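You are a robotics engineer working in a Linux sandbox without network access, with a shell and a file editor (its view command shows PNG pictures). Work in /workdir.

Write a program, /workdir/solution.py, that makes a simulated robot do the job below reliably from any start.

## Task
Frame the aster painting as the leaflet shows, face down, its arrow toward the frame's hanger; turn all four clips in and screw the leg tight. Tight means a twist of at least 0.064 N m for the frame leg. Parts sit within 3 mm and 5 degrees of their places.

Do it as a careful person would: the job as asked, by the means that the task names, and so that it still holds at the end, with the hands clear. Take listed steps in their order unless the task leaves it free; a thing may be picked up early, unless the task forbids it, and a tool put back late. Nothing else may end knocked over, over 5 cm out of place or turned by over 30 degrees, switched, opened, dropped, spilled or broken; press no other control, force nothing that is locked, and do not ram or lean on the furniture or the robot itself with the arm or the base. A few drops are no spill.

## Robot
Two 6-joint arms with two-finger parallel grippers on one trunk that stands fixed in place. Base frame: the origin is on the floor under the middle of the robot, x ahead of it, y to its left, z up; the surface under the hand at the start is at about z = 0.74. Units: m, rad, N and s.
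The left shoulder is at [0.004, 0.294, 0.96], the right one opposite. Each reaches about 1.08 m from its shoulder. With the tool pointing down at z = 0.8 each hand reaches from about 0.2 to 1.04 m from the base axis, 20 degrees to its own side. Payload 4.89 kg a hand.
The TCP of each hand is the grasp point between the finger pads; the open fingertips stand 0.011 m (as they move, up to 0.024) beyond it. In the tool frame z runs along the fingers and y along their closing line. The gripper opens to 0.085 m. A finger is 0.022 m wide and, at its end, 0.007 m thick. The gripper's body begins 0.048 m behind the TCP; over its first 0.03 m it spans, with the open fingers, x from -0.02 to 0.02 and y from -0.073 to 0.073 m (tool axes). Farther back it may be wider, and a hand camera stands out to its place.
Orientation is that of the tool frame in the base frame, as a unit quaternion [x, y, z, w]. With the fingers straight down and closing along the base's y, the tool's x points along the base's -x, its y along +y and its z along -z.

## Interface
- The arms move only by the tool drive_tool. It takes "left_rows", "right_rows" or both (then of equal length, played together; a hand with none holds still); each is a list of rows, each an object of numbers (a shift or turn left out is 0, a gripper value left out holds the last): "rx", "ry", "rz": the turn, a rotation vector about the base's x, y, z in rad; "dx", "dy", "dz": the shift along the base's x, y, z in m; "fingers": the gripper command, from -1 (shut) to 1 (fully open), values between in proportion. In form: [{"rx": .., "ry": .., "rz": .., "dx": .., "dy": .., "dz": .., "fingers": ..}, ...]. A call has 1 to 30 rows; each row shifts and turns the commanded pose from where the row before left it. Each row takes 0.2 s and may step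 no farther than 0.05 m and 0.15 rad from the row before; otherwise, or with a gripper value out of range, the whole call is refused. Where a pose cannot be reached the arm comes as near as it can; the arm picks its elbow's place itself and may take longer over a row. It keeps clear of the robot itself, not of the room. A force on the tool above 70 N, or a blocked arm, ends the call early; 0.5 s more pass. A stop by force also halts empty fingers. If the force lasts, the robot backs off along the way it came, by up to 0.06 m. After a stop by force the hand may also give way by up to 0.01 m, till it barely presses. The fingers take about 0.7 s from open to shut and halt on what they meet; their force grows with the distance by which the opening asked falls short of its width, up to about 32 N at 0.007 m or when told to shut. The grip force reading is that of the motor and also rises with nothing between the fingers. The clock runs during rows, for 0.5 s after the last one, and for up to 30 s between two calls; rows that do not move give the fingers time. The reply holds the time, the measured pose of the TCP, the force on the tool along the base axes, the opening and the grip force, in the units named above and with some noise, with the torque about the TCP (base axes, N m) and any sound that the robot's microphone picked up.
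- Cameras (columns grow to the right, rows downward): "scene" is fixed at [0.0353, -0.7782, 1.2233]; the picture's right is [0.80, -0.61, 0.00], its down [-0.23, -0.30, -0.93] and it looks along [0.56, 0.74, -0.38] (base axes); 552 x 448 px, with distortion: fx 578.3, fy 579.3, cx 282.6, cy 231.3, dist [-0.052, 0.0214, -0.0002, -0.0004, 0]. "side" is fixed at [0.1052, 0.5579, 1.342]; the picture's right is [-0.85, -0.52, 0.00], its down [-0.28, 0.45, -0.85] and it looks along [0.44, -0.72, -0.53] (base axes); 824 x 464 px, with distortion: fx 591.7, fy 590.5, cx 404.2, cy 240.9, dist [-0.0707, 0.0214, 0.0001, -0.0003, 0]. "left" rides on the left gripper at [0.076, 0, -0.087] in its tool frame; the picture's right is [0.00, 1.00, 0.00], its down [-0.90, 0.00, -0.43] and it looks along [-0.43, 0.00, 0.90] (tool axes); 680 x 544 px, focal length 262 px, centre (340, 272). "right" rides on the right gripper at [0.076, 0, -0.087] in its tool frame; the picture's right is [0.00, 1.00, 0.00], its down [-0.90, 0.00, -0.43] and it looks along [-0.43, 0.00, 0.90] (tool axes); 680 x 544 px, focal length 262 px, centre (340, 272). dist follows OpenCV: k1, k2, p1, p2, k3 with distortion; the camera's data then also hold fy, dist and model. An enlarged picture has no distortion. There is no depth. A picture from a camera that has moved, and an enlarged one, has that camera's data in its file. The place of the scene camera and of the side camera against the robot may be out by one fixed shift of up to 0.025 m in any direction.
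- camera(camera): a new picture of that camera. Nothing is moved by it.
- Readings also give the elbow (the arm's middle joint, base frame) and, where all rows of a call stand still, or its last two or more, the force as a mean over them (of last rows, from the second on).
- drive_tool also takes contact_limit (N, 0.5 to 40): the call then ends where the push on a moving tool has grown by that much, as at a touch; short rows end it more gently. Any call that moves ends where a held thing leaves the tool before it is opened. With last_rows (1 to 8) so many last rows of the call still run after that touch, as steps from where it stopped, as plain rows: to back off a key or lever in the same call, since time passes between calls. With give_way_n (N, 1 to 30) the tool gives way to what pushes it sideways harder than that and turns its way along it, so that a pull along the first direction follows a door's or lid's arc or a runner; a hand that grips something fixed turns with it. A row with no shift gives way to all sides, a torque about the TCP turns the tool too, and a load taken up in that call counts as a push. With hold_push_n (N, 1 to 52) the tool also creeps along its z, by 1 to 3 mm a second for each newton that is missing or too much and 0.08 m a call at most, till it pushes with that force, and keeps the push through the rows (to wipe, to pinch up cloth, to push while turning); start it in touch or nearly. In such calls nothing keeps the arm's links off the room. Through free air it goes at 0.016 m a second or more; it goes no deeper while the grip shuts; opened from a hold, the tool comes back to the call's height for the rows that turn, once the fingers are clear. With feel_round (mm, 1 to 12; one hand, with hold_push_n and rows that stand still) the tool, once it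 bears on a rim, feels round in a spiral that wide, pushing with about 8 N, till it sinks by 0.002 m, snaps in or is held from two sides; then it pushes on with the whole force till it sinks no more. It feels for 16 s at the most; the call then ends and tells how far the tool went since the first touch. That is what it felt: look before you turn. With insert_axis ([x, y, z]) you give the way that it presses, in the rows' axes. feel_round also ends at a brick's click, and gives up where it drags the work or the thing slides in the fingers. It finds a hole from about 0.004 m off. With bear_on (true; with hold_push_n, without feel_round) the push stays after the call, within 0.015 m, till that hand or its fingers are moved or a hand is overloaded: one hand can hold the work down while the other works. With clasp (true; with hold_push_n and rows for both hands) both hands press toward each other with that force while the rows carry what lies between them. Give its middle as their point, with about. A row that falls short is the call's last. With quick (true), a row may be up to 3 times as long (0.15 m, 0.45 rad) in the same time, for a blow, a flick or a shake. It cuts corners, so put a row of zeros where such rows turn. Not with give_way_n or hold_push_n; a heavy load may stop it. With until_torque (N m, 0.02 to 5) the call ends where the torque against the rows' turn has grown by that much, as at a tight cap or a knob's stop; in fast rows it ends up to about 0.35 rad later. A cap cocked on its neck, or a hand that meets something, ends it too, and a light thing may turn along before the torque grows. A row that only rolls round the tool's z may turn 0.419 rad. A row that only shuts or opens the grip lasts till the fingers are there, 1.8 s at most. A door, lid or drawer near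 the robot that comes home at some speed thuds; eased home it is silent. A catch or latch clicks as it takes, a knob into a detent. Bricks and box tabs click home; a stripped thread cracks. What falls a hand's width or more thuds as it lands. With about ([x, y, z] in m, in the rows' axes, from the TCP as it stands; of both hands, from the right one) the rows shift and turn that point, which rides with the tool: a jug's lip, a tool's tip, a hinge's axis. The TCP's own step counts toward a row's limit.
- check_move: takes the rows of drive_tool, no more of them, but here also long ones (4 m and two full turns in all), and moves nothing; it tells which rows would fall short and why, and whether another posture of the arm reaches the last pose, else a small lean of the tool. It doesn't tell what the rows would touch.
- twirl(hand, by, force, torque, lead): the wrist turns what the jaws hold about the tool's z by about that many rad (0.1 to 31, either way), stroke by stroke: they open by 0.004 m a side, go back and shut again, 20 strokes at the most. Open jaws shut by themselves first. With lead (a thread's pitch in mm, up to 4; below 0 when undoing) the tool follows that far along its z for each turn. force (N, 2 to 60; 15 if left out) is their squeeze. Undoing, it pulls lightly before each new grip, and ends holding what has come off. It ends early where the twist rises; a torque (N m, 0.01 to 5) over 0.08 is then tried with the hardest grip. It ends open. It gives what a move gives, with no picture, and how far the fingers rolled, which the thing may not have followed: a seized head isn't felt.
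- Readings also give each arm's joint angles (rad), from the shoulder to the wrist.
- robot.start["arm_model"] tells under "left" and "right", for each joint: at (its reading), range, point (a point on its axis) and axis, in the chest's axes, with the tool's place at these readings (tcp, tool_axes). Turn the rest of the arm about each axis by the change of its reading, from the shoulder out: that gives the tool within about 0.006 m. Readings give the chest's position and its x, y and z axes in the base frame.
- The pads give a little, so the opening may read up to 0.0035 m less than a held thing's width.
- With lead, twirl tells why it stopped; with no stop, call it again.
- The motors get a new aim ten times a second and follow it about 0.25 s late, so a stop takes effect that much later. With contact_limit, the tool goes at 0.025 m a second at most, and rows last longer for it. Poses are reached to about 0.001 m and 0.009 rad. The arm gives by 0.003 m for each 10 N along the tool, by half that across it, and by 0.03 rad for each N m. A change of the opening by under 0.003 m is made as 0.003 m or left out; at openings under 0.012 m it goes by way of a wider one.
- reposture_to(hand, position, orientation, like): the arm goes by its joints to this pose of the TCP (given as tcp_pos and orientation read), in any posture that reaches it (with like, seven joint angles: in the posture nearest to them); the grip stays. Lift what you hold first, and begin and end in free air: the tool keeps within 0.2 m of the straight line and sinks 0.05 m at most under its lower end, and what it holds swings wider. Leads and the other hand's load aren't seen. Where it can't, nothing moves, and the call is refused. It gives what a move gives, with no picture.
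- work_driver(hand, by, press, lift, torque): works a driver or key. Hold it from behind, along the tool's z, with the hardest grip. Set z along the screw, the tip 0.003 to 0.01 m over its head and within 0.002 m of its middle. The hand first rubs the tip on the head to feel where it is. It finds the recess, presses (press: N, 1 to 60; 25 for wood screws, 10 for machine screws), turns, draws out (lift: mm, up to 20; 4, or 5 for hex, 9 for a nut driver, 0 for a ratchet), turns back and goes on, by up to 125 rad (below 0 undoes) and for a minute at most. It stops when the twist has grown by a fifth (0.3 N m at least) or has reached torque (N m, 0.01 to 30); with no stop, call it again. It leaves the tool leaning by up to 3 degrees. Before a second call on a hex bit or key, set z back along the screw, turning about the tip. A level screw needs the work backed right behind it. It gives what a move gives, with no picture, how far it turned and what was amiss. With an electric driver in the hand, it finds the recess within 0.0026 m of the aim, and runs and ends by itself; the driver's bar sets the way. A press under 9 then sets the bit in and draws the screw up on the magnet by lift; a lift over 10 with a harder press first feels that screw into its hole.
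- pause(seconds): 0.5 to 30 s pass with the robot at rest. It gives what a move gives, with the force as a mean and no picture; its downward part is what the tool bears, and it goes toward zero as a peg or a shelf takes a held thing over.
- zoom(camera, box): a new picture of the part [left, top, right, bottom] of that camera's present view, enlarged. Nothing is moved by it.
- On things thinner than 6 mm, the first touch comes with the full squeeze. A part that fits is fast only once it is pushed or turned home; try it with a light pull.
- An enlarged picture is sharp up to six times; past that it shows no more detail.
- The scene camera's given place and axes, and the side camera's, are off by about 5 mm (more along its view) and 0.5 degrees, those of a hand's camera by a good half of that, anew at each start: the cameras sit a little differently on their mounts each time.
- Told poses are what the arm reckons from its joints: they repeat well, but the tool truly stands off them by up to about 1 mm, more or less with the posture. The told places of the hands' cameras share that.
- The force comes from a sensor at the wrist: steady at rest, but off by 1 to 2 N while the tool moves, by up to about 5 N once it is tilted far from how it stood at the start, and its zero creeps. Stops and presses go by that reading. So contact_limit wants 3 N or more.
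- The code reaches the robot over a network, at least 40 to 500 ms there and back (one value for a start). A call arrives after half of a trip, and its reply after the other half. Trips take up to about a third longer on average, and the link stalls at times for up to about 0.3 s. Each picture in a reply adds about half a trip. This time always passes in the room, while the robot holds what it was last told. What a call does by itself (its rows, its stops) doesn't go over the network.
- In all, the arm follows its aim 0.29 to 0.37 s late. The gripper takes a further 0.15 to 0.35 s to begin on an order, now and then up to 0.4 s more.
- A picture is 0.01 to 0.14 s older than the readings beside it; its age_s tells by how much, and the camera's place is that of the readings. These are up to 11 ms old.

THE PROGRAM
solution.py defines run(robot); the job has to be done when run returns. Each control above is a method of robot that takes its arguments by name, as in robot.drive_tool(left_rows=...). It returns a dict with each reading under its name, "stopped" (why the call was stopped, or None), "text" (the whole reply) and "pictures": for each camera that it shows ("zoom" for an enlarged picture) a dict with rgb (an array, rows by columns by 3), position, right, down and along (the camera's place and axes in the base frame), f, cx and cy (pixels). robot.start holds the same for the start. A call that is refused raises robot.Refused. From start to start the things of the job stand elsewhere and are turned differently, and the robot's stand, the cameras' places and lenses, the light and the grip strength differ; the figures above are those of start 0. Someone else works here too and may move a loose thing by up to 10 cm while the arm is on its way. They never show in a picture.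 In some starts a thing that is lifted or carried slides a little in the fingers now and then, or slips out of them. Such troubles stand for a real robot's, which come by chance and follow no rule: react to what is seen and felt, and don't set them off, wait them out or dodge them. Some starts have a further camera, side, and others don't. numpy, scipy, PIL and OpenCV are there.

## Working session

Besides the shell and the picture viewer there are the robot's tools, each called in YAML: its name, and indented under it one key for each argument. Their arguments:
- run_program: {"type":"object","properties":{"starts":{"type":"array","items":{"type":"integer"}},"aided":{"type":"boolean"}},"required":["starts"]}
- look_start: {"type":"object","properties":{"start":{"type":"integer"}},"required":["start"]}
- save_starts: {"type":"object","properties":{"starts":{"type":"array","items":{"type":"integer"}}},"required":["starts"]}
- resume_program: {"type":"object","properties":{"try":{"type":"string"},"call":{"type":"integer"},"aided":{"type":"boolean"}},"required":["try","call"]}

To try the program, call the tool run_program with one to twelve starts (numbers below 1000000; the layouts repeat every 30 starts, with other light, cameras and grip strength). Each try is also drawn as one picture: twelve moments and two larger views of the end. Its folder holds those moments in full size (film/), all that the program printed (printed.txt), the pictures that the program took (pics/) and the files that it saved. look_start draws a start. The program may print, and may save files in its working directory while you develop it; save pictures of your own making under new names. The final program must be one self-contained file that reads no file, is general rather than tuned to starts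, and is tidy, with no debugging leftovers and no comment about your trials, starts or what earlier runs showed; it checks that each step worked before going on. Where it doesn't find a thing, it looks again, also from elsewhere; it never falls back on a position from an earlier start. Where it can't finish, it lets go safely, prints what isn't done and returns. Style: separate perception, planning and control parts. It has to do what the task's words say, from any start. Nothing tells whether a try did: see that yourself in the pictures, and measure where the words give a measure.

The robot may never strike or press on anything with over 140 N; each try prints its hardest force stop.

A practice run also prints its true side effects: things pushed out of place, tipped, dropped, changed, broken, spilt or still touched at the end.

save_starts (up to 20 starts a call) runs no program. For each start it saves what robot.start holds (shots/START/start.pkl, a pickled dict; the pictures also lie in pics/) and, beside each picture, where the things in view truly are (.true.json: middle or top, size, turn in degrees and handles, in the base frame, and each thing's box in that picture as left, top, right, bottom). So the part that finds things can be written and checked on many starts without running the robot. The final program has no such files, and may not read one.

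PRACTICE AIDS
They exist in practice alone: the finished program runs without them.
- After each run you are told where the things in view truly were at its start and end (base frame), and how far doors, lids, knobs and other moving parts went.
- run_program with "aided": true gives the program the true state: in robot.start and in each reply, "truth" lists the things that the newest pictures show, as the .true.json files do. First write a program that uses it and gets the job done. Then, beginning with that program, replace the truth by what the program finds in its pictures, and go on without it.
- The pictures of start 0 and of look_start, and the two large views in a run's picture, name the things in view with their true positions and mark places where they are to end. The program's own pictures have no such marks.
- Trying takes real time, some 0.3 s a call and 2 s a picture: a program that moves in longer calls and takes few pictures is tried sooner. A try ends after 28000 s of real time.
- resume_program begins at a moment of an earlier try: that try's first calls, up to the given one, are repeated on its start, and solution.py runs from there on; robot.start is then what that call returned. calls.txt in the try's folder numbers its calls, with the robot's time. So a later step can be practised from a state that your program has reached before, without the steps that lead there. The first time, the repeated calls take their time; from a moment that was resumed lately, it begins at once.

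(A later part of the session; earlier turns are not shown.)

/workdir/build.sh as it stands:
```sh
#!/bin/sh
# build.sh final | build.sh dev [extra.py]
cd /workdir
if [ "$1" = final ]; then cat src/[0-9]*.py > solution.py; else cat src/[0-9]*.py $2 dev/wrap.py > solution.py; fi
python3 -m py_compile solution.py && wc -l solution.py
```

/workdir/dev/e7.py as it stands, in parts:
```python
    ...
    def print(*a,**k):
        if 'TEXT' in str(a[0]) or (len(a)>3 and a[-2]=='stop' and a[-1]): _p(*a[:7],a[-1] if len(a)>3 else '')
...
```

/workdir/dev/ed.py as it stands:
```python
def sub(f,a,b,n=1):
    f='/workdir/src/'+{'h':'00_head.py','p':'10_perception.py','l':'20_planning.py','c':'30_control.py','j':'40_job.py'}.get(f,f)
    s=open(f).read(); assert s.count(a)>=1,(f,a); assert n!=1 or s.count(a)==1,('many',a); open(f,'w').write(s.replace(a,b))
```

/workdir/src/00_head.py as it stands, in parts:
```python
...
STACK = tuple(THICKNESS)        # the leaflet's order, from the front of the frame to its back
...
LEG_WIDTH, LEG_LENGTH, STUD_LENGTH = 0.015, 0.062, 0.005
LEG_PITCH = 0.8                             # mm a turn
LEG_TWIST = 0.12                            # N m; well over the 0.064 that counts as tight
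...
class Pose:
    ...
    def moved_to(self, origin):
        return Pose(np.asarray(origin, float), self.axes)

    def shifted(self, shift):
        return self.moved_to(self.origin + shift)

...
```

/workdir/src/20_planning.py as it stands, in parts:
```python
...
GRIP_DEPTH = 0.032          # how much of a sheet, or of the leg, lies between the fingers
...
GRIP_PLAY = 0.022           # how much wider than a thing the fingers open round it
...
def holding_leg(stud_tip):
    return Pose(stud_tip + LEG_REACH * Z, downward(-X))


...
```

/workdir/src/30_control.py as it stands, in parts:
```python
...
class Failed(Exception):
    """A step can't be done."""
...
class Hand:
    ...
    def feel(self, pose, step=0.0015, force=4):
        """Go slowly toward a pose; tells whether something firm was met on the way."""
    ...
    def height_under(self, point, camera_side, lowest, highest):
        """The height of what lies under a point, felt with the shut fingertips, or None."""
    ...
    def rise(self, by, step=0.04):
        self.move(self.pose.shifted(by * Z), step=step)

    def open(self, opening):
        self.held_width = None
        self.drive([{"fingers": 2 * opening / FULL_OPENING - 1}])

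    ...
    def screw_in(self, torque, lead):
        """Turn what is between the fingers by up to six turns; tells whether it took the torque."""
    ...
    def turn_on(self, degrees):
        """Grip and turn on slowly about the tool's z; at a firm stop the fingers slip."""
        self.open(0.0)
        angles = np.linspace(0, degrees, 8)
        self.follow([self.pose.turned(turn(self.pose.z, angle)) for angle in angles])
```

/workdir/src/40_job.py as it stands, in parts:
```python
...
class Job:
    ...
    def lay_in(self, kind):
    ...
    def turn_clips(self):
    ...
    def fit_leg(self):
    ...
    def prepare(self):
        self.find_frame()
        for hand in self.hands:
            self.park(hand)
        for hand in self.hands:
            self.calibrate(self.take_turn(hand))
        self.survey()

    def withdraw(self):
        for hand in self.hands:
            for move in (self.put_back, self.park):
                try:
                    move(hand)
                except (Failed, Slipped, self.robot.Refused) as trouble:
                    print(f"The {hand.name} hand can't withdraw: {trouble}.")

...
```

```bash
cd /workdir && cat src/40_job.py; cat dev/x_shallow.py
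```

```text
# ---------------------------------------------------------------------------
# The job
# ---------------------------------------------------------------------------

class Job:
    def __init__(self, robot):
        self.robot = robot
        self.hands = [Hand(robot, "left"), Hand(robot, "right")]
        self.board = Pose.level([0.42, 0, BOARD_HEIGHT_GUESS])
        self.frame = None
        self.holders = {}       # the holder of each sheet that still stands
        self.block = None       # the leg's
        self.active = None

    # --- getting about

    def hand_for(self, point):
        """The hand on that side of the board, with the other one out of its way."""
        return self.take_turn(self.hands[0] if self.board.local(point)[1] > 0 else self.hands[1])

    def take_turn(self, hand):
        """Hand the work over; each arm reckons heights a little differently."""
        if self.active not in (None, hand):
            self.park(self.active)
        self.active = hand
        lift = (hand.board_height - self.board.origin[2]) * Z
        self.board, self.frame = self.board.shifted(lift), self.frame.shifted(lift)
        return hand

    def go(self, hand, pose, **options):
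        hand.travel(pose, self.board.origin[2] + CLEAR_HEIGHT, **options)

    def look_from(self, hand, pose):
        self.go(hand, pose, opening=FULL_OPENING, tolerance=0.02)
        return hand.look()

    def park(self, hand):
        aside = self.board.origin + [0, 0.35 * hand.side, 0.3]
        self.go(hand, Pose(aside, downward(-X)), tolerance=0.05)

    def carry(self, hand, pose, reach, leaving):
        """Bring the held thing, whose foot is `reach` below the TCP, from its stand to a pose."""
        standing = [(holder, (0.04, SHEET_SIZE[1] + 0.005), SHEET_SIZE[0])
                    for holder in self.holders.values() if holder is not leaving]
        if self.block not in (None, leaving):
            standing.append((self.block, (0.05, 0.1), STAND_HEIGHT + LEG_LENGTH))
        height = carrying_height(hand.pose.origin, pose.origin, standing, self.board)
        hand.travel(pose, height + reach, step=0.025, tolerance=0.001)

    def pick(self, hand, pose, width):
        """Grip a standing thing from above and draw it off its stand; tells whether that worked."""
        above = pose.shifted((GRIP_DEPTH + 0.008) * Z)
        self.go(hand, above, opening=width + GRIP_PLAY, tolerance=0.001)
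        if not hand.feel(pose, step=0.005) and hand.grip(width):
            hand.rise(STAND_HEIGHT + 0.008, step=0.008)
            return True
        hand.open(width + GRIP_PLAY)
        hand.rise(GRIP_DEPTH + 0.01)
        return False

    def put_back(self, hand):
        """Set down what the hand still holds where it was taken from."""
        if hand.held_width:
            above = hand.taken_at.shifted(0.04 * Z)
            hand.travel(above, self.board.origin[2] + 0.25, tolerance=0.001)
            hand.feel(hand.taken_at)
            hand.open(hand.held_width + GRIP_PLAY)
            hand.rise(0.04)

    # --- finding things

    def find_frame(self):
        """Look over the table with both hands, from several places if need be."""
        views = []
        for ahead, aside in ((0.42, 0.25), (0.52, 0.2), (0.36, 0.4)):
            for hand in self.hands:
                hand.travel(Pose(np.array([ahead, aside * hand.side, 1.08]), downward(-X)), 1.08,
                            opening=FULL_OPENING, tolerance=0.05)
                views.append(hand.look())
            self.frame = spot_frame(views, BOARD_HEIGHT_GUESS + FRAME_HEIGHT)
            board = spot_board(views, BOARD_HEIGHT_GUESS)
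            if self.frame and board:
                self.board = board
                return
        raise Failed("the frame is not to be seen")

    def calibrate(self, hand):
        """Learn how the hand's camera sits, and the board's height, from the frame."""
        for _ in range(3):
            views = [self.look_from(hand, pose) for pose in calibration_tour(self.frame, hand.easy)]
            seen = calibrate(views, self.frame, height_known=False)
            if seen is None:
                self.search_frame(hand)
                continue
            guess = seen[1].origin[2] - FRAME_HEIGHT
            felt = hand.height_under(seen[1].origin, either_way(seen[1].y, hand.easy),
                                     guess - 0.008, guess + 0.008)
            if felt is None:
                continue
            seen = calibrate(views, seen[1].shifted((felt - guess) * Z), height_known=True)
            frame = seen and facing_from_hanger(views[-1].remounted(seen[0]), seen[1])
            if frame:
                hand.mount, hand.board_height, self.frame = seen[0], felt, frame
                self.board = self.board.moved_to([*self.board.origin[:2], felt])
                return
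        raise Failed(f"the {hand.name} camera can't make out the frame")

    def search_frame(self, hand):
        """Find the frame anew, as someone may have moved it."""
        for aside in (0.0, 0.1, -0.1):
            lookout = Pose(self.board.at([0, aside, 0.3]), downward(-X))
            hand.travel(lookout, lookout.origin[2], tolerance=0.02)
            found = spot_frame([hand.look()], self.frame.origin[2])
            if found:
                self.frame = found if found.x @ self.frame.x > 0 else found.turned(turn(Z, 180))
                return
        raise Failed("the frame is not to be seen any more")

    def see_frame(self, hand, go_over):
        """Measure the frame from where `go_over` takes the hand; returns the view."""
        for _ in range(4):
            go_over()
            view = hand.look()
            frame = fit_wooden_top(view, self.frame, FRAME_SIZE)
            if frame:
                self.frame = frame
                return view
            self.search_frame(hand)
        raise Failed("the frame can't be measured")

    def view_frame(self, hand, quarter_turns=0):
        def go_over():
            along = either_way(self.frame.y, hand.easy)
            side = turn(Z, 90 * quarter_turns * hand.side) @ along
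            self.go(hand, over_frame(self.frame, side), opening=FULL_OPENING)

        return self.see_frame(hand, go_over)

    def see_clips(self, hand):
        """The frame's clips; those that don't show from one side are looked for from others."""
        clips = {}
        for quarter_turns in range(3):
            for clip in find_clips(self.view_frame(hand, quarter_turns), self.frame):
                clips.setdefault(round(clip.inward), clip)
            if len(clips) == 4:
                break
        return list(clips.values())

    def see_boss(self, hand):
        """The middle of the boss's top, in the frame's axes."""
        for quarter_turns in range(3):
            boss = find_boss(self.view_frame(hand, quarter_turns), self.frame)
            if boss is not None:
                return self.frame.local(boss)
        raise Failed("the boss is not to be seen")

    def inspect(self, hand, holder):
        """What stands in a holder, and its own pose there; (None, None) if nothing does."""
        for from_behind in (False, True):
            view = self.look_from(hand, facing_holder(holder, hand.easy, from_behind))
            face = fit_standing(view, holder)
            kind, sheet = read_face(view, face) if face else (None, None)
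            if sheet:
                return kind, sheet
        return None, None

    def survey(self):
        """Find the sheets in their holders and the leg's block."""
        for stagger in (0.0, 0.05, -0.03):
            views = []
            for hand in self.hands[::-1]:
                self.take_turn(hand)
                views += [self.look_from(hand, pose)
                          for pose in survey_tour(self.board, hand.easy, stagger)]
            holders, blocks = find_stands(views, self.board, self.frame)
            if len(holders) >= len(STACK) and blocks:
                break
        self.block = blocks[0] if blocks else None
        self.holders = {}
        for holder in sorted(holders, key=lambda holder: -holder.origin[1]):
            kind, _ = self.inspect(self.hand_for(holder.origin), holder)
            if kind:
                self.holders[kind] = holder

    def measure_stand(self, hand, stand, size, camera_side):
        view = self.look_from(hand, over_stand(stand, camera_side))
        return fit_wooden_top(view, stand, size, (0.005, 0.002, 0.001), least=0.3) or stand

    # --- the sheets

    def lay_in(self, kind):
        for _ in range(5):
            try:
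                taken = self.take_standing(kind)
                if taken is None:
                    self.survey()
                    continue
                hand, grip = taken
                self.lay_down(hand, kind, grip)
                self.settle(hand, kind)
                self.check_face(hand, kind)
                return
            except Slipped:
                print(f"The {kind} has slipped.")
        raise Failed(f"the {kind} can't be brought into the frame")

    def take_standing(self, kind):
        """Draw a sheet out of its holder; returns the hand and its pose in the sheet's axes."""
        if kind not in self.holders:
            return None
        hand = self.hand_for(self.holders[kind].origin)
        clips = self.see_clips(hand) if kind == "backboard" else []
        camera_side = either_way(self.holders[kind].y, hand.easy)
        holder = self.measure_stand(hand, self.holders[kind], HOLDER_SIZE, camera_side)
        found, sheet = self.inspect(hand, holder)
        if found != kind:
            return None
        sheet = upright_in(holder, sheet, symmetric=kind in SYMMETRIC, frame=self.frame)
        grip = sheet_grip(kind, sheet, camera_side, clips)
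        return (hand, grip) if self.pick(hand, sheet.carrying(grip), THICKNESS[kind]) else None

    def lay_down(self, hand, kind, grip):
        plan = LayDown(kind, grip, self.frame)
        if not any(self.stand_in_frame(hand, kind, plan) for _ in range(3)):
            raise Failed(f"the {kind} doesn't go into the frame")
        hand.follow([plan.upright(plan.afloat), *plan.leaning_over()])
        hand.open(LOWERING_OPENING)
        way = plan.lowering()
        if hand.follow(way):
            hand.follow(way[-1:], step=0.003)
        self.holders.pop(kind, None)
        hand.rise(0.04)

    def stand_in_frame(self, hand, kind, plan):
        """Stand the held sheet in the rebate, and learn by that just how it lies in the fingers."""
        def go_over():
            plan.frame = self.frame
            above = plan.upright(FIN_HEIGHT + HEADROOM, yaw)
            self.carry(hand, above, plan.reach, self.holders.get(kind))

        yaw = ENTRY_YAW * sign(np.cross(plan.upright(0).x, hand.easy)[2])
        self.see_frame(hand, go_over)
        go_over()

        # Pressed on its foot, a sheet that has turned in the fingers comes square again.
        stands = hand.feel(plan.upright(plan.ground - 0.006, yaw), force=7)
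        if not (stands and self.frame_is_there(hand)):
            return False
        plan.frame = self.frame
        plan.slide(hand.pose.origin[2] - plan.upright(plan.ground).origin[2])
        if plan.depth < LEAST_DEPTH:
            hand.grip_deeper(GRIP_DEPTH - plan.depth)
            plan.slide(plan.depth - GRIP_DEPTH)
        hand.follow([hand.pose.shifted((plan.afloat - plan.ground) * Z)], step=0.004)
        hand.follow([plan.upright(plan.afloat, part * yaw) for part in np.linspace(1, 0, 12)])

        # The frame gives way when pushed: afterwards the sheet's end lies against its wall.
        push = -sign(self.board.local(self.frame.origin)[1])
        hand.follow([plan.upright(plan.afloat).shifted(0.003 * push * self.frame.y)], step=0.001)
        if not self.frame_is_there(hand):
            return False
        beside = self.frame.local(hand.pose.origin)[1] - push * (REBATE_SIZE - SHEET_SIZE)[1] / 2
        plan.frame, plan.grip = self.frame, plan.grip.moved_to([plan.grip.origin[0], beside, 0])
        return True

    def frame_is_there(self, hand):
        frame = fit_wooden_top(hand.look(), self.frame, FRAME_SIZE)
        self.frame = frame or self.frame
        return frame is not None

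    def settle(self, hand, kind):
        """Feel whether a sheet lies flat in the rebate, and slide it off the rim if it doesn't."""
        level = self.frame.origin[2] + top_of(kind)

        def excess(probe):
            height = hand.height_under(self.frame.at(probe), either_way(self.frame.y, hand.easy),
                                       level - 0.006, level + 0.025)
            return -0.006 if height is None else height - level

        for _ in range(7):
            self.view_frame(hand)
            heights = [excess(probe) for probe in SEAT_PROBES[:2]]
            if np.abs(heights).max() < 0.0013:
                return
            heights += [excess(probe) for probe in SEAT_PROBES[2:]]
            if max(heights) < -0.0013:
                raise Slipped(f"the {kind} is not in the frame")
            spot, shift = slide_off_rim(heights)
            if shift.any():
                excess(spot)
                hand.drag([hand.pose.shifted(self.frame.axes @ shift)], step=0.001)
                hand.rise(0.02)
        raise Failed(f"the {kind} doesn't lie flat in the frame")

    def check_face(self, hand, kind):
        """See that a sheet which has a right way round lies so."""
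        if kind in SYMMETRIC:
            return
        for quarter_turns in range(3):
            view = self.view_frame(hand, quarter_turns)
            found, sheet = read_face(view, self.frame.shifted(top_of(kind) * Z))
            if found == kind and sheet and np.allclose(sheet.axes, self.frame.axes, atol=0.1):
                return
        raise Failed(f"the {kind} doesn't lie the right way round")

    # --- the clips

    def turn_clips(self):
        hand = self.active
        for _ in range(10):
            clips = self.see_clips(hand)
            out = [clip for clip in clips if abs(clip.to_go) > 3.5]
            if not out and len(clips) == 4:
                return
            if out:
                self.turn_clip(hand, max(out, key=lambda clip: abs(clip.to_go)))
        raise Failed("not all four clips are turned in")

    def turn_clip(self, hand, clip):
        swing = clip_swing(self.frame, clip, hand.easy)
        above = swing[0].shifted(0.015 * Z)
        hand.travel(above, above.origin[2] + 0.025, opening=FIN_OPENING, tolerance=0.001)
        if not hand.feel(swing[0], step=0.004):
            hand.open(0.0)
            hand.follow(swing[1:])
            hand.open(FIN_OPENING)
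        hand.rise(0.03)

    # --- the leg

    def fit_leg(self):
        for _ in range(5):
            if self.block is None:
                self.survey()
                continue
            hand = self.hand_for(self.block.origin)
            boss = self.see_boss(hand)
            try:
                if not self.take_leg(hand):
                    self.block = None
                    continue
                if not any(self.enter_stud(hand, boss) for _ in range(3)):
                    raise Failed("the leg's stud doesn't find the boss's hole")
            except Slipped:
                print("The leg has slipped.")
                continue
            return self.tighten(hand, self.frame.at(boss)[2])
        raise Failed("the leg can't be brought to the frame")

    def take_leg(self, hand):
        block = self.measure_stand(hand, self.block, BLOCK_SIZE, -X)
        return self.pick(hand, holding_leg(block.origin - STUD_LENGTH * Z), LEG_WIDTH)

    def enter_stud(self, hand, boss):
        """Set the stud into the boss's hole; a touch on the backboard is the gauge of its depth."""
        def beside(height):
            return holding_leg(self.frame.at([0, 0, boss[2] + height]))

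        def sunk():
            return 0.0013 < on_boss.origin[2] - hand.pose.origin[2] < 0.004

        def go_over():
            self.carry(hand, beside(HEADROOM + 0.01), LEG_REACH, self.block)

        self.see_frame(hand, go_over)
        if not hand.feel(beside(-BOSS_HEIGHT - 0.006), step=0.002):
            return False
        on_boss = hand.pose.moved_to([*self.frame.at(boss)[:2], hand.pose.origin[2] + BOSS_HEIGHT])
        above = on_boss.shifted(0.003 * Z)
        hand.travel(above, above.origin[2] + 0.001, step=0.01, tolerance=0.0007)
        if hand.feel(on_boss.shifted(-0.005 * Z), step=0.001) and not sunk():
            hand.drive([{}] * 5, hold_push_n=6, feel_round=3)
        return sunk()

    def tighten(self, hand, boss_height):
        """Screw the leg in till it takes the twist, and feel whether it is down on the boss."""
        for _ in range(3):
            grip = hand.pose
            tight = hand.screw_in(LEG_TWIST, LEG_PITCH)
            hand.turn_on(14)
            grip = grip.moved_to(hand.pose.origin)
            hand.open(LEG_WIDTH + GRIP_PLAY)
            hand.rise(GRIP_DEPTH + 0.01)
            home = boss_height + LEG_LENGTH
            top = hand.height_under(grip.origin, -X, home - 0.003, home + 0.008)
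            hand.rise(0.01)
            if top is None:
                break
            if tight and top < home + 0.0012:
                print(f"The leg has taken a twist of {LEG_TWIST} N m.")
                return
            hand.open(LEG_WIDTH + GRIP_PLAY)
            hand.feel(grip, step=0.004)
        raise Failed("the leg doesn't get tight")

    # --- all of it

    def prepare(self):
        self.find_frame()
        for hand in self.hands:
            self.park(hand)
        for hand in self.hands:
            self.calibrate(self.take_turn(hand))
        self.survey()

    def withdraw(self):
        for hand in self.hands:
            for move in (self.put_back, self.park):
                try:
                    move(hand)
                except (Failed, Slipped, self.robot.Refused) as trouble:
                    print(f"The {hand.name} hand can't withdraw: {trouble}.")

    def work(self):
        steps = [("finding the parts", self.prepare)]
        steps += [(f"laying in the {kind}", partial(self.lay_in, kind)) for kind in STACK]
        steps += [("turning the clips in", self.turn_clips), ("screwing the leg on", self.fit_leg)]
        for number, (_, step) in enumerate(steps):
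            try:
                step()
            except Exception as trouble:    # whatever it is, the hands still have to let go
                left = ", ".join(name for name, _ in steps[number:])
                print(f"Stopped: {trouble}. Not done: {left}.")
                break
        else:
            print("The painting is framed, the clips are turned in and the leg is tight.")
        self.withdraw()


def run(robot):
    Job(robot).work()

def dev_run(robot):
    job = Job(robot)
    job.prepare()
    pick = job.pick
    short = iter([0.028, 0.024, 0.027, 0.026, 0.024])
    job.pick = lambda hand, pose, width: pick(hand, pose.shifted(next(short) * Z), width)
    for kind in STACK: job.lay_in(kind)
    job.turn_clips(); job.fit_leg(); job.withdraw(); print('done')
```

```bash
cd /workdir && ls runs | tail -8; ls runs/039_start441 runs/039_start479; F='s/ M\[[^]]*\]//; s/stopped in row.*changed.*/TOUCH/; s/lay_in>//; s/<genexpr>>//; s/lay_down>stand_in_frame/sif/'; tail -40 runs/039_start441/log.txt | sed -E "$F" | cut -c1-260
```

```text
034_start441
034_start479
035_start479
036_start441
037_start479
038_start479
039_start441
039_start479
runs/039_start441:
calls.txt
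film
film.png
log.txt
pics
printed.txt
solution.py
views.pkl

runs/039_start479:
calls.txt
film
film.png
log.txt
pics
printed.txt
solution.py
views.pkl
264 fit_leg>tighten twirl r t647 p[424.7  15.3 854.8] F[0.3, 0.7, 2.1] gap 0.0/31 q7 0.6 || fingers rolled: 0.0 | strokes: 0 | stopped: the jaws are shut, and hold nothing
265 fit_leg>tighten drive r t648 p[424.7  15.3 854.8] F[0.0, 0.8, 1.7] gap 0.0/31 q7 0.6
266 fit_leg>tighten drive r t650 p[424.6  15.3 854.9] F[-0.2, 0.0, 1.1] gap 0.0/31 q7 0.9
267 fit_leg>tighten drive r t652 p[424.5  15.3 854.9] F[0.2, -0.1, 1.1] gap 36.7/0 q7 0.9
268 fit_leg>tighten drive r t653 p[424.5  15.6 896.6] F[-0.3, -0.2, 0.1] gap 36.7/0 q7 0.9
269 fit_leg>tighten drive r t655 p[424.3  15.5 863.1] F[0.0, -0.8, 1.3] gap 0.0/30 q7 0.6
270 fit_leg>tighten drive r t658 p[424.5  15.5 854.7] F[-0.5, -0.5, 1.6] gap 0.0/28 q7 0.6 || TOUCH
271 fit_leg>tighten drive r t659 p[424.6  15.6 854.7] F[-0.2, -0.7, 1.6] gap 0.0/28 q7 0.6 || TOUCH
    = height 0.8310
272 fit_leg>tighten drive r t660 p[424.4  15.7 864.7] F[0.3, -1.0, 0.2] gap 0.0/30 q7 0.6
273 fit_leg>tighten drive r t662 p[424.4  15.7 864.8] F[0.3, -0.4, 0.7] gap 36.7/0 q7 0.6
274 fit_leg>tighten drive r t664 p[424.4  15.5 854.8] F[0.9, -0.1, 0.3] gap 36.7/0 q7 0.6
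275 fit_leg>tighten twirl r t666 p[424.4  15.4 854.8] F[0.7, 0.2, 0.2] gap 0.0/30 q7 0.6 || fingers rolled: 0.0 | strokes: 0 | stopped: the jaws are shut, and hold nothing
276 fit_leg>tighten twirl r t669 p[424.4  15.4 854.8] F[0.8, 0.6, 0.4] gap 0.0/31 q7 0.6 || fingers rolled: 0.0 | strokes: 0 | stopped: the jaws are shut, and hold nothing
277 fit_leg>tighten twirl r t671 p[424.4  15.4 854.8] F[0.6, 0.2, 0.1] gap 0.0/31 q7 0.6 || fingers rolled: 0.0 | strokes: 0 | stopped: the jaws are shut, and hold nothing
278 fit_leg>tighten drive r t672 p[424.4  15.4 854.8] F[0.6, 0.1, 0.5] gap 0.0/31 q7 0.6
279 fit_leg>tighten drive r t675 p[424.3  15.5 854.8] F[-0.8, 0.2, 1.2] gap 0.0/31 q7 0.9
280 fit_leg>tighten drive r t676 p[424.3  15.5 854.7] F[0.0, -0.3, 1.5] gap 36.7/0 q7 0.9
281 fit_leg>tighten drive r t678 p[424.8  14.7 897. ] F[-0.9, -0.8, 0.0] gap 36.7/0 q7 0.9
282 fit_leg>tighten drive r t680 p[424.5  15.7 862.6] F[0.4, -1.0, 0.4] gap 0.0/31 q7 0.6
283 fit_leg>tighten drive r t682 p[424.9  16.  854.8] F[-0.2, -0.4, 1.6] gap 0.0/30 q7 0.6 || TOUCH
284 fit_leg>tighten drive r t684 p[424.9  16.  854.8] F[-0.2, -0.4, 1.4] gap 0.0/31 q7 0.6 || TOUCH
    = height 0.8311
285 fit_leg>tighten drive r t685 p[424.8  16.1 864.7] F[0.2, 0.1, 0.3] gap 0.0/30 q7 0.6
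286 fit_leg>tighten drive r t687 p[424.8  16.1 864.7] F[0.0, 0.5, 0.8] gap 36.7/0 q7 0.6
287 fit_leg>tighten drive r t688 p[424.5  15.9 854.7] F[0.2, 0.3, 0.6] gap 36.7/0 q7 0.6
Traceback (most recent call last):
  File "solution.py", line 1464, in run
    (dev_run if 'dev_run' in globals() else _run)(_Robot(robot))
    ~~~~~~~~~~~~~~~~~~~~~~~~~~~~~~~~~~~~~~~~~~~~~^^^^^^^^^^^^^^^
  File "solution.py", line 1404, in dev_run
    job.turn_clips(); job.fit_leg(); job.withdraw(); print('done')
                      ~~~~~~~~~~~^^
  File "solution.py", line 1311, in fit_leg
    return self.tighten(hand, self.frame.at(boss)[2])
           ~~~~~~~~~~~~^^^^^^^^^^^^^^^^^^^^^^^^^^^^^^
  File "solution.py", line 1358, in tighten
    raise Failed("the leg doesn't get tight")
<run_path>.Failed: the leg doesn't get tight
```

```bash
cd /workdir && F='s/ M\[[^]]*\]//; s/stopped in row.*changed.*/TOUCH/; s/lay_in>//; s/<genexpr>>//; s/lay_down>stand_in_frame/sif/'; cat runs/039_start479/printed.txt | tail; sed -E "$F" runs/039_start479/log.txt | cut -c1-230 | sed -n '55,150p'
```

```text
  File "solution.py", line 1464, in run
    (dev_run if 'dev_run' in globals() else _run)(_Robot(robot))
    ~~~~~~~~~~~~~~~~~~~~~~~~~~~~~~~~~~~~~~~~~~~~~^^^^^^^^^^^^^^^
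  File "solution.py", line 1403, in dev_run
    for kind in STACK: job.lay_in(kind)
                       ~~~~~~~~~~^^^^^^
  File "solution.py", line 1169, in lay_in
    raise Failed(f"the {kind} can't be brought into the frame")
<run_path>.Failed: the mount can't be brought into the frame

33 prepare>calibrate drive r t71 p[401.2  65.  772. ] F[-0.2, -0.5, 0.6] gap 0.0/16 q7 -0.8 || TOUCH
    = height 0.7483
    = calibrate [[-0.0001 -0.0022 -0.0007  0.0017 -0.0005 -0.0037], P([400.9  64.7 764.3] x[ 1.    -0.001  0.   ] z[0. 0. 1.])]
34 prepare>survey drive r t76 p[ 288.4 -176.5  971.2] F[-0.1, -0.1, -0.7] gap 85.1/0 q7 0.4
35 prepare>survey camer
      T near turn clip [0.342, 0.017, 0.767] 0.0
      T far turn clip [0.458, 0.097, 0.767] 0.0
36 prepare>survey drive r t80 p[ 361.1 -100.1  971.1] F[-0.6, -0.6, -0.4] gap 85.1/0 q7 -1.1
37 prepare>survey camer
38 prepare>survey drive r t83 p[502.6 -99.7 971.5] F[-0.2, -0.2, -0.3] gap 85.1/0 q7 -1.2
39 prepare>survey camer
40 prepare>survey>take_turn>park drive r t87 p[ 371.4 -285.7 1048.4] F[0.4, 0.0, -0.6] gap 85.1/0 q7 0.0
41 prepare>survey drive l t91 p[287.8 303.8 971.6] F[-0.2, 0.4, 0.5] gap 85.1/0 q7 -0.1
42 prepare>survey camer
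43 prepare>survey drive l t95 p[362.8 228.5 972.1] F[-0.5, 0.3, -0.1] gap 85.1/0 q7 -1.4
44 prepare>survey camer
45 prepare>survey drive l t98 p[501.6 228.5 971.5] F[-0.4, -0.3, 0.0] gap 85.1/0 q7 -1.4
46 prepare>survey camer
    = find_stands [[P([430.5 304.  760.7] x[ 0.999 -0.035  0.   ] z[0. 0. 1.]), P([ 295.5 -176.   760.7] x[ 0.999 -0.035  0.   ] z[0. 0. 1.]), P([294.  305.5 760.7] x[1. 0. 0.] z[0. 0. 1.]), P([ 430.5 -174.5  760.7] x[0.999 0.035 
47 prepare>survey>inspect drive l t106 p[280.2 304.7 953.9] F[-0.1, -0.4, 0.4] gap 85.1/0 q7 -0.1
48 prepare>survey>inspect camer
    = fit_standing P([291.9 305.  799.7] x[-0.042  0.     0.999] z[-0.999  0.    -0.042])
    = read_face [backboard, P([291.9 305.  799.7] x[-0.042  0.     0.999] z[-0.999  0.    -0.042])]
49 prepare>survey>inspect drive l t109 p[416.3 304.6 952.9] F[-0.6, -0.8, -0.2] gap 85.1/0 q7 -0.1
50 prepare>survey>inspect camer
    = fit_standing P([430.7 306.8 799.7] x[ 0.002 -0.     1.   ] z[-0.999  0.035  0.002])
    = read_face [mount, P([430.7 306.8 799.7] x[ 0.002 -0.     1.   ] z[-0.999  0.035  0.002])]
51 prepare>survey>hand_for>take_turn>park drive l t112 p[ 372.1  413.5 1049.3] F[-0.6, -0.6, -0.1] gap 85.1/0 q7 -0.4
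52 prepare>survey>inspect drive r t114 p[ 416.7 -174.6  953.4] F[-0.6, -0.3, 0.2] gap 85.1/0 q7 0.2
53 prepare>survey>inspect camer
    = fit_standing P([ 430.9 -177.7  799.7] x[0.005 0.    1.   ] z[-0.999 -0.035  0.005])
    = read_face [painting, P([ 430.9 -177.7  799.7] x[-0.005 -0.    -1.   ] z[ 0.999  0.035 -0.005])]
54 prepare>survey>inspect drive r t117 p[ 281.4 -176.3  954. ] F[0.2, -0.1, 0.1] gap 85.1/0 q7 0.4
55 prepare>survey>inspect camer
    = fit_standing P([ 295.1 -173.3  799.7] x[-0.009  0.     1.   ] z[-0.999  0.035 -0.009])
    = read_face [pane, P([ 295.1 -173.3  799.7] x[-0.009  0.     1.   ] z[-0.999  0.035 -0.009])]
56 take_standing>measure_stand drive r t122 p[298.2 -98.9 933.1] F[-0.3, -0.9, -0.1] gap 85.1/0 q7 -0.9
57 take_standing>measure_stand camer
    = fit_wooden_top P([ 295.9 -175.2  760.7] x[ 1.    -0.002  0.   ] z[0. 0. 1.])
58 take_standing>inspect drive r t126 p[ 281.3 -175.7  953.9] F[0.2, 0.4, -0.4] gap 85.1/0 q7 0.4
59 take_standing>inspect camer
    = fit_standing P([ 295.  -175.1  799.7] x[-0.017  0.     1.   ] z[-1.     0.002 -0.017])
    = read_face [pane, P([ 295.  -175.1  799.7] x[-0.017  0.     1.   ] z[-1.     0.002 -0.017])]
60 take_standing>pick drive r t131 p[ 295.8 -174.7  910.9] F[-0.4, 0.1, -0.1] gap 24.3/0 q7 -1.2
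61 take_standing>pick drive r t134 p[ 296.3 -174.4  870.2] F[-0.1, -0.3, 0.0] gap 24.3/0 q7 -1.2
62 take_standing>pick drive r t136 p[ 296.3 -174.4  870.2] F[-0.1, -0.2, -0.1] gap 2.1/14 q7 -1.2
63 take_standing>pick drive r t138 p[ 295.7 -174.6  890.2] F[-0.1, -0.1, -0.4] gap 0.0/14 q7 -1.2 || stopped in row 4 (right hand): the held thing left the tool; the commanded pose is now the measured one
64 take_standing>measure_stand drive r t140 p[297.8 -99.8 933.9] F[-0.5, -0.4, -0.2] gap 84.7/0 q7 -1.0
65 take_standing>measure_stand camer
      T acrylic pane [0.294, -0.175, 0.799] -90.0 89
    = fit_wooden_top P([ 295.9 -175.3  760.7] x[ 1.    -0.002  0.   ] z[0. 0. 1.])
66 take_standing>inspect drive r t144 p[ 282.7 -175.9  954. ] F[-0.1, 0.1, -0.2] gap 84.7/0 q7 0.4
67 take_standing>inspect camer
    = fit_standing P([ 293.7 -175.1  799.7] x[-0.042  0.     0.999] z[-0.999  0.002 -0.042])
    = read_face [pane, P([ 293.7 -175.1  799.7] x[-0.042  0.     0.999] z[-0.999  0.002 -0.042])]
68 take_standing>pick drive r t150 p[ 295.7 -174.3  906.5] F[-0.2, -0.3, -0.1] gap 23.9/0 q7 -1.2
69 take_standing>pick drive r t153 p[ 295.5 -175.3  865.8] F[-0.2, 0.2, 0.0] gap 23.9/0 q7 -1.2
70 take_standing>pick drive r t155 p[ 295.5 -175.2  865.8] F[-0.4, -0.6, 0.5] gap 2.1/14 q7 -1.2
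71 take_standing>pick drive r t156 p[ 295.5 -174.9  886.3] F[-0.1, -0.3, -0.8] gap 2.1/14 q7 -1.2
72 sif>see_frame>go_over>carry drive r t160 p[401.2  64.8 901.8] F[-0.4, -0.5, -0.7] gap 2.1/14 q7 -0.3
73 sif>see_frame camer
      T acrylic pane [0.401, 0.065, 0.83] -122.0 90
    = fit_wooden_top P([400.7  64.7 764.3] x[1. 0. 0.] z[0. 0. 1.])
74 sif>go_over>carry drive r t163 p[401.3  64.7 901.7] F[-0.1, -0.6, -0.6] gap 2.1/14 q7 -0.3
75 sif drive r t169 p[402.   65.3 870.7] F[0.1, 0.4, 0.8] gap 2.1/15 q7 -0.3 || TOUCH
76 sif drive r t170 p[400.7  64.5 870.6] F[0.1, 0.4, 0.8] gap 2.1/14 q7 -0.3 || TOUCH
77 sif drive r t172 p[400.8  64.6 870.6] F[-0.2, 0.0, 1.2] gap 2.1/14 q7 -0.3 || TOUCH
78 sif>frame_is_there camer
      T acrylic pane [0.401, 0.065, 0.799] -122.0 90
    = fit_wooden_top P([400.5  64.5 764.3] x[1. 0. 0.] z[0. 0. 1.])
79 sif drive r t175 p[400.8  64.6 870.7] F[-0.1, -0.2, 0.3] gap 14.1/0 q7 -0.3
80 sif drive r t177 p[400.6  64.8 842.1] F[0.0, 0.1, 0.3] gap 14.1/0 q7 -0.3
81 sif drive r t179 p[400.5  64.9 842.1] F[0.0, 0.2, 0.3] gap 2.1/14 q7 -0.3
82 sif drive r t181 p[400.4  64.4 850.7] F[-0.1, 0.0, -0.5] gap 2.1/14 q7 -0.3
83 sif drive r t184 p[400.8  64.3 850.6] F[-0.1, -0.1, -0.5] gap 2.1/14 q7 -0.8
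84 sif drive r t186 p[400.3  62.3 850.9] F[-0.3, 1.6, 0.2] gap 2.1/14 q7 -0.8
85 sif>frame_is_there camer
      T acrylic pane [0.4, 0.062, 0.808] -90.0 90
      T picture frame [0.4, 0.063, 0.757] -90.0 0
      T far turn clip [0.458, 0.094, 0.767] 0.0
      T near turn clip [0.342, 0.014, 0.767] 0.0
      T right turn clip [0.398, -0.02, 0.767] 0.0
      T left turn clip [0.403, 0.146, 0.767] 0.0
    = fit_wooden_top P([400.9  62.  764.3] x[ 1. -0.  0.] z[0. 0. 1.])
86 lay_down drive r t190 p[404.9  63.1 837.6] F[-2.5, -0.1, -1.3] gap 2.1/14 q7 -0.8
87 lay_down drive r t192 p[405.1  63.1 837.8] F[-1.3, -0.3, -1.2] gap 19.9/0 q7 -0.8
88 lay_down drive r t197 p[340.2  63.4 795.9] F[-0.9, -0.5, -1.7] gap 19.9/0 q7 -0.7
89 lay_down drive r t199 p[340.3  63.3 836.1] F[-1.3, -0.2, -1.6] gap 19.9/0 q7 -0.7
90 settle>view_frame>see_frame>go_over drive r t202 p[400.6 108.  897.1] F[-0.3, -0.3, 0.2] gap 85.1/0 q7 -0.8
91 settle>view_frame>see_frame camer
      T acrylic pane [0.401, 0.063, 0.755] -90.0 0
    = fit_wooden_top P([401.   62.6 764.3] x[ 1.    -0.001  0.   ] z[0. 0. 1.])
92 settle>excess drive r t205 p[437.3 119.9 805.2] F[-0.2, 0.0, 0.4] gap 0.0/11 q7 -0.8
93 settle>excess drive r t210 p[437.4 120.6 779.9] F[0.0, 0.4, 1.3] gap 0.0/11 q7 -0.8 || TOUCH
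94 settle>excess drive r t212 p[437.3 120.6 779.9] F[-0.1, 0.0, 1.3] gap 0.0/10 q7 -0.8 || TOUCH
    = height 0.7562
```

```bash
cd /workdir && F='s/ M\[[^]]*\]//; s/stopped in row.*changed.*/TOUCH/; s/lay_in>//; s/<genexpr>>//; s/lay_down>stand_in_frame/sif/'; sed -E "$F" runs/039_start479/log.txt | cut -c1-200 | sed -n '153,205p'; echo ------; sed -E "$F" runs/039_start441/log.txt | cut -c1-220 | grep -A32 'take_leg>pick' | head -44
```

```text
97 settle>excess drive r t220 p[364.4   4.2 780. ] F[0.1, 0.4, 1.3] gap 0.0/10 q7 -0.9 || TOUCH
    = height 0.7563
98 take_standing>hand_for>take_turn>park drive r t225 p[ 371.7 -286.1 1048.8] F[-0.3, 0.1, -0.2] gap 0.0/11 q7 0.0
99 take_standing>measure_stand drive l t229 p[427.2 227.4 933.8] F[0.7, 0.1, 0.0] gap 85.1/0 q7 -1.4
100 take_standing>measure_stand camer
    = fit_wooden_top P([430.2 304.5 760.7] x[ 1.    -0.002  0.   ] z[0. 0. 1.])
101 take_standing>inspect drive l t234 p[416.4 304.8 954.5] F[0.1, -0.6, -0.5] gap 85.1/0 q7 -0.1
102 take_standing>inspect camer
    = fit_standing P([430.6 304.8 799.7] x[ 0.007 -0.     1.   ] z[-1.     0.002  0.007])
    = read_face [mount, P([430.6 304.8 799.7] x[ 0.007 -0.     1.   ] z[-1.     0.002  0.007])]
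103 take_standing>pick drive l t239 p[429.2 304.5 909.2] F[0.4, -0.5, 0.3] gap 23.9/0 q7 -1.6
104 take_standing>pick drive l t240 p[430.4 305.1 909.1] F[-0.1, -0.6, 0.3] gap 23.9/0 q7 -1.6
105 take_standing>pick drive l t243 p[430.6 305.  868.8] F[0.8, -0.9, 0.7] gap 23.9/0 q7 -1.6
106 take_standing>pick drive l t245 p[430.6 305.  868.8] F[0.7, -0.9, 0.5] gap 2.1/14 q7 -1.6
107 take_standing>pick drive l t247 p[430.4 305.1 889.5] F[0.4, -0.5, -0.2] gap 2.1/14 q7 -1.6
108 sif>see_frame>go_over>carry drive l t250 p[400.9  62.  902.4] F[0.4, 0.8, 1.0] gap 0.0/16 q7 -0.5 || stopped in row 12 (left hand): the held thing left the tool; the commanded pose is now the meas
109 take_standing>measure_stand drive l t252 p[427.6 228.4 934.4] F[0.5, 0.2, -0.3] gap 85.1/0 q7 -1.5
110 take_standing>measure_stand camer
      T window mount [0.368, 0.075, 0.766] -57.0 1
    = fit_wooden_top P([430.3 305.  760.7] x[ 1.    -0.002  0.   ] z[0. 0. 1.])
111 take_standing>inspect drive l t257 p[416.8 304.8 952.9] F[-0.3, -0.3, 0.5] gap 85.1/0 q7 -0.1
112 take_standing>inspect camer
    = fit_standing None
113 take_standing>inspect drive l t262 p[510.5 248.7 963.8] F[-0.3, -0.2, 0.0] gap 85.1/0 q7 -1.5
114 take_standing>inspect camer
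    = fit_standing None
115 survey>take_turn>park drive l t266 p[ 372.8  413.8 1048.8] F[0.8, -0.1, 0.1] gap 85.1/0 q7 -0.4
116 survey drive r t270 p[ 287.9 -176.2  971.1] F[0.3, -0.4, 0.4] gap 85.1/0 q7 0.4
117 survey camer
118 survey drive r t274 p[ 362.2 -100.   971.3] F[-0.6, -0.3, 0.6] gap 85.1/0 q7 -1.1
119 survey camer
120 survey drive r t277 p[ 501.5 -100.3  971.2] F[-0.3, -0.2, 0.4] gap 85.1/0 q7 -1.2
121 survey camer
122 survey>take_turn>park drive r t281 p[ 372.6 -286.  1047.7] F[-0.1, -0.1, 0.2] gap 85.1/0 q7 -0.0
123 survey drive l t284 p[287.3 303.8 972.1] F[0.7, 0.4, 0.5] gap 85.1/0 q7 -0.1
124 survey camer
125 survey drive l t288 p[362.  228.6 972.1] F[0.0, -0.2, -0.9] gap 85.1/0 q7 -1.4
126 survey camer
127 survey drive l t291 p[502.2 228.  971. ] F[0.0, -0.2, -0.4] gap 85.1/0 q7 -1.4
128 survey camer
    = find_stands [[P([ 295.5 -176.   760.7] x[0.999 0.035 0.   ] z[0. 0. 1.]), P([430.5 305.5 760.7] x[ 0.999 -0.035  0.   ] z[0. 0. 1.]), P([294.  305.5 760.7] x[ 0.999 -0.035  0.   ] z[0. 0. 1.]), 
129 survey>inspect drive l t299 p[416.9 305.6 954.4] F[0.4, -0.7, 0.4] gap 85.1/0 q7 -0.1
130 survey>inspect camer
    = fit_standing None
131 survey>inspect drive l t304 p[508.  247.5 964.4] F[0.4, -0.5, 0.4] gap 85.1/0 q7 -1.5
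132 survey>inspect camer
    = fit_standing None
133 survey>inspect drive l t308 p[280.7 305.8 952.9] F[0.6, -0.9, 0.8] gap 85.1/0 q7 -0.1
134 survey>inspect camer
    = fit_standing P([291.8 307.4 799.7] x[-0.044  0.002  0.999] z[-0.998  0.035 -0.044])
    = read_face [backboard, P([291.8 307.4 799.7] x[-0.044  0.002  0.999] z[-0.998  0.035 -0.044])]
135 survey>hand_for>take_turn>park drive l t312 p[ 371.5  414.3 1049.2] F[-0.2, -0.8, 0.0] gap 85.1/0 q7 -0.4
136 survey>inspect drive r t315 p[ 281.1 -176.7  953.5] F[0.3, -0.6, 0.2] gap 85.1/0 q7 0.4
------
237 fit_leg>take_leg>pick drive r t507 p[260.2 -54.1 878.7] F[-0.4, 0.1, 0.5] gap 37.1/0 q7 0.7
238 fit_leg>take_leg>pick drive r t509 p[261.  -54.2 838.2] F[-0.6, -1.0, 0.8] gap 37.1/0 q7 0.7
239 fit_leg>take_leg>pick drive r t511 p[261.  -54.2 838.3] F[-0.5, -0.6, 1.1] gap 14.8/38 q7 0.7
240 fit_leg>take_leg>pick drive r t512 p[261.1 -53.9 858.1] F[0.1, 0.3, -0.1] gap 14.8/38 q7 0.7
241 fit_leg>enter_stud>see_frame>go_over>carry drive r t515 p[398.4  15.5 869.8] F[-0.5, -0.8, 0.1] gap 14.8/38 q7 0.7
242 fit_leg>enter_stud>see_frame camer
      T frame leg [0.398, 0.015, 0.82] -90.0 1
    = fit_wooden_top P([398.7  15.6 764.3] x[1.    0.001 0.   ] z[0. 0. 1.])
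243 fit_leg>enter_stud drive r t519 p[398.4  15.5 845.7] F[-0.1, 0.0, 2.1] gap 14.8/38 q7 0.7 || TOUCH
244 fit_leg>enter_stud drive r t520 p[398.4  15.5 845.7] F[0.1, 0.0, 1.9] gap 14.8/38 q7 0.7 || TOUCH
245 fit_leg>enter_stud drive r t523 p[423.9  16.4 854.2] F[0.3, -0.3, 0.2] gap 14.8/38 q7 0.6
246 fit_leg>enter_stud drive r t525 p[423.7  16.6 851.2] F[0.3, -0.1, 0.1] gap 14.8/38 q7 0.6 || TOUCH
247 fit_leg>enter_stud drive r t526 p[424.6  15.7 849.3] F[0.6, -0.4, 1.1] gap 14.8/38 q7 0.6 || TOUCH
248 fit_leg>enter_stud drive r t528 p[424.6  15.8 849.3] F[0.7, -0.3, 1.1] gap 14.8/38 q7 0.6 || TOUCH
249 fit_leg>tighten twirl r t580 p[425.3  15.5 849.2] F[-0.4, -0.1, 0.8] gap 22.3/0 q7 0.6 || fingers rolled: 12.566 | strokes: 6
250 fit_leg>tighten twirl r t619 p[425.   15.4 854.8] F[0.9, -0.9, 0.6] gap 0.0/30 q7 -0.3 || fingers rolled: 6.039 | strokes: 4 | stopped: the grip shut on nothing
251 fit_leg>tighten twirl r t621 p[425.   15.4 854.8] F[0.4, -0.9, 0.7] gap 0.0/30 q7 -0.3 || fingers rolled: 0.0 | strokes: 0 | stopped: the jaws are shut, and hold nothing
252 fit_leg>tighten drive r t622 p[425.   15.4 854.8] F[0.4, -1.4, 0.9] gap 0.0/31 q7 -0.3
253 fit_leg>tighten drive r t625 p[424.6  15.2 854.9] F[-0.3, -0.3, 0.0] gap 0.0/30 q7 -0.0
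254 fit_leg>tighten drive r t626 p[424.6  15.2 854.9] F[-0.5, -0.3, -0.3] gap 36.7/0 q7 -0.0
255 fit_leg>tighten drive r t628 p[424.5  15.3 896.6] F[-0.2, 0.0, 0.7] gap 36.7/0 q7 -0.0
256 fit_leg>tighten drive r t631 p[424.5  15.1 863.2] F[-0.1, 0.1, 1.0] gap 0.0/31 q7 0.6
257 fit_leg>tighten drive r t633 p[424.8  15.3 854.9] F[0.1, -0.6, 2.2] gap 0.0/31 q7 0.6 || TOUCH
258 fit_leg>tighten drive r t635 p[424.8  15.3 854.9] F[-0.2, -0.5, 2.2] gap 0.0/30 q7 0.6 || TOUCH
    = height 0.8312
259 fit_leg>tighten drive r t636 p[424.7  15.  865. ] F[0.3, -1.3, 0.8] gap 0.0/31 q7 0.6
260 fit_leg>tighten drive r t638 p[424.6  15.  865. ] F[0.1, -1.1, 0.6] gap 36.7/0 q7 0.6
261 fit_leg>tighten drive r t639 p[424.6  15.3 854.5] F[0.3, 0.8, 0.6] gap 36.7/0 q7 0.6
262 fit_leg>tighten twirl r t642 p[424.7  15.3 854.8] F[0.5, 0.7, 1.4] gap 0.0/31 q7 0.6 || fingers rolled: 0.0 | strokes: 0 | stopped: the jaws are shut, and hold nothing
263 fit_leg>tighten twirl r t644 p[424.7  15.3 854.8] F[0.3, 0.4, 1.6] gap 0.0/31 q7 0.6 || fingers rolled: 0.0 | strokes: 0 | stopped: the jaws are shut, and hold nothing
264 fit_leg>tighten twirl r t647 p[424.7  15.3 854.8] F[0.3, 0.7, 2.1] gap 0.0/31 q7 0.6 || fingers rolled: 0.0 | strokes: 0 | stopped: the jaws are shut, and hold nothing
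265 fit_leg>tighten drive r t648 p[424.7  15.3 854.8] F[0.0, 0.8, 1.7] gap 0.0/31 q7 0.6
266 fit_leg>tighten drive r t650 p[424.6  15.3 854.9] F[-0.2, 0.0, 1.1] gap 0.0/31 q7 0.9
267 fit_leg>tighten drive r t652 p[424.5  15.3 854.9] F[0.2, -0.1, 1.1] gap 36.7/0 q7 0.9
268 fit_leg>tighten drive r t653 p[424.5  15.6 896.6] F[-0.3, -0.2, 0.1] gap 36.7/0 q7 0.9
269 fit_leg>tighten drive r t655 p[424.3  15.5 863.1] F[0.0, -0.8, 1.3] gap 0.0/30 q7 0.6
```

```bash
cd /workdir && cat dev/ed.py && python3 - <<'E'
import sys; sys.path.insert(0,'dev')
from ed import sub
sub('j','''        for _ in range(3):
            grip = hand.pose
            tight = hand.screw_in(LEG_TWIST, LEG_PITCH)
            hand.turn_on(14)
            grip = grip.moved_to(hand.pose.origin)
            hand.open(LEG_WIDTH + GRIP_PLAY)
            hand.rise(GRIP_DEPTH + 0.01)
            home = boss_height + LEG_LENGTH
            top = hand.height_under(grip.origin, -X, home - 0.003, home + 0.008)
''','''        home = boss_height + LEG_LENGTH
        for _ in range(3):
            tight = hand.screw_in(LEG_TWIST, LEG_PITCH)
            hand.turn_on(14)
            axis = hand.pose.origin
            hand.open(LEG_WIDTH + GRIP_PLAY)
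            hand.rise(GRIP_DEPTH + 0.01)
            top = hand.height_under(axis, -X, home - 0.003, home + 0.008)
''')
sub('j','''            hand.feel(grip, step=0.004)
        raise Failed("the leg doesn't get tight")''','''            hand.feel(holding_leg(np.append(axis[:2], top - LEG_LENGTH - STUD_LENGTH)), step=0.004)
        raise Failed("the leg doesn't get tight")''')
E
cat > dev/x_legshallow.py <<'E'
def dev_run(robot):
    job = Job(robot)
    job.prepare()
    pick = job.pick
    short = iter([0.0, 0.0, 0.0, 0.0, 0.024])
    job.pick = lambda hand, pose, width: pick(hand, pose.shifted(next(short, 0.0) * Z), width)
    for kind in STACK: job.lay_in(kind)
    job.turn_clips(); job.fit_leg(); job.withdraw(); print('done')
E
./build.sh dev dev/x_legshallow.py
```

```text
def sub(f,a,b,n=1):
    f='/workdir/src/'+{'h':'00_head.py','p':'10_perception.py','l':'20_planning.py','c':'30_control.py','j':'40_job.py'}.get(f,f)
    s=open(f).read(); assert s.count(a)>=1,(f,a); assert n!=1 or s.count(a)==1,('many',a); open(f,'w').write(s.replace(a,b))
1465 solution.py
```

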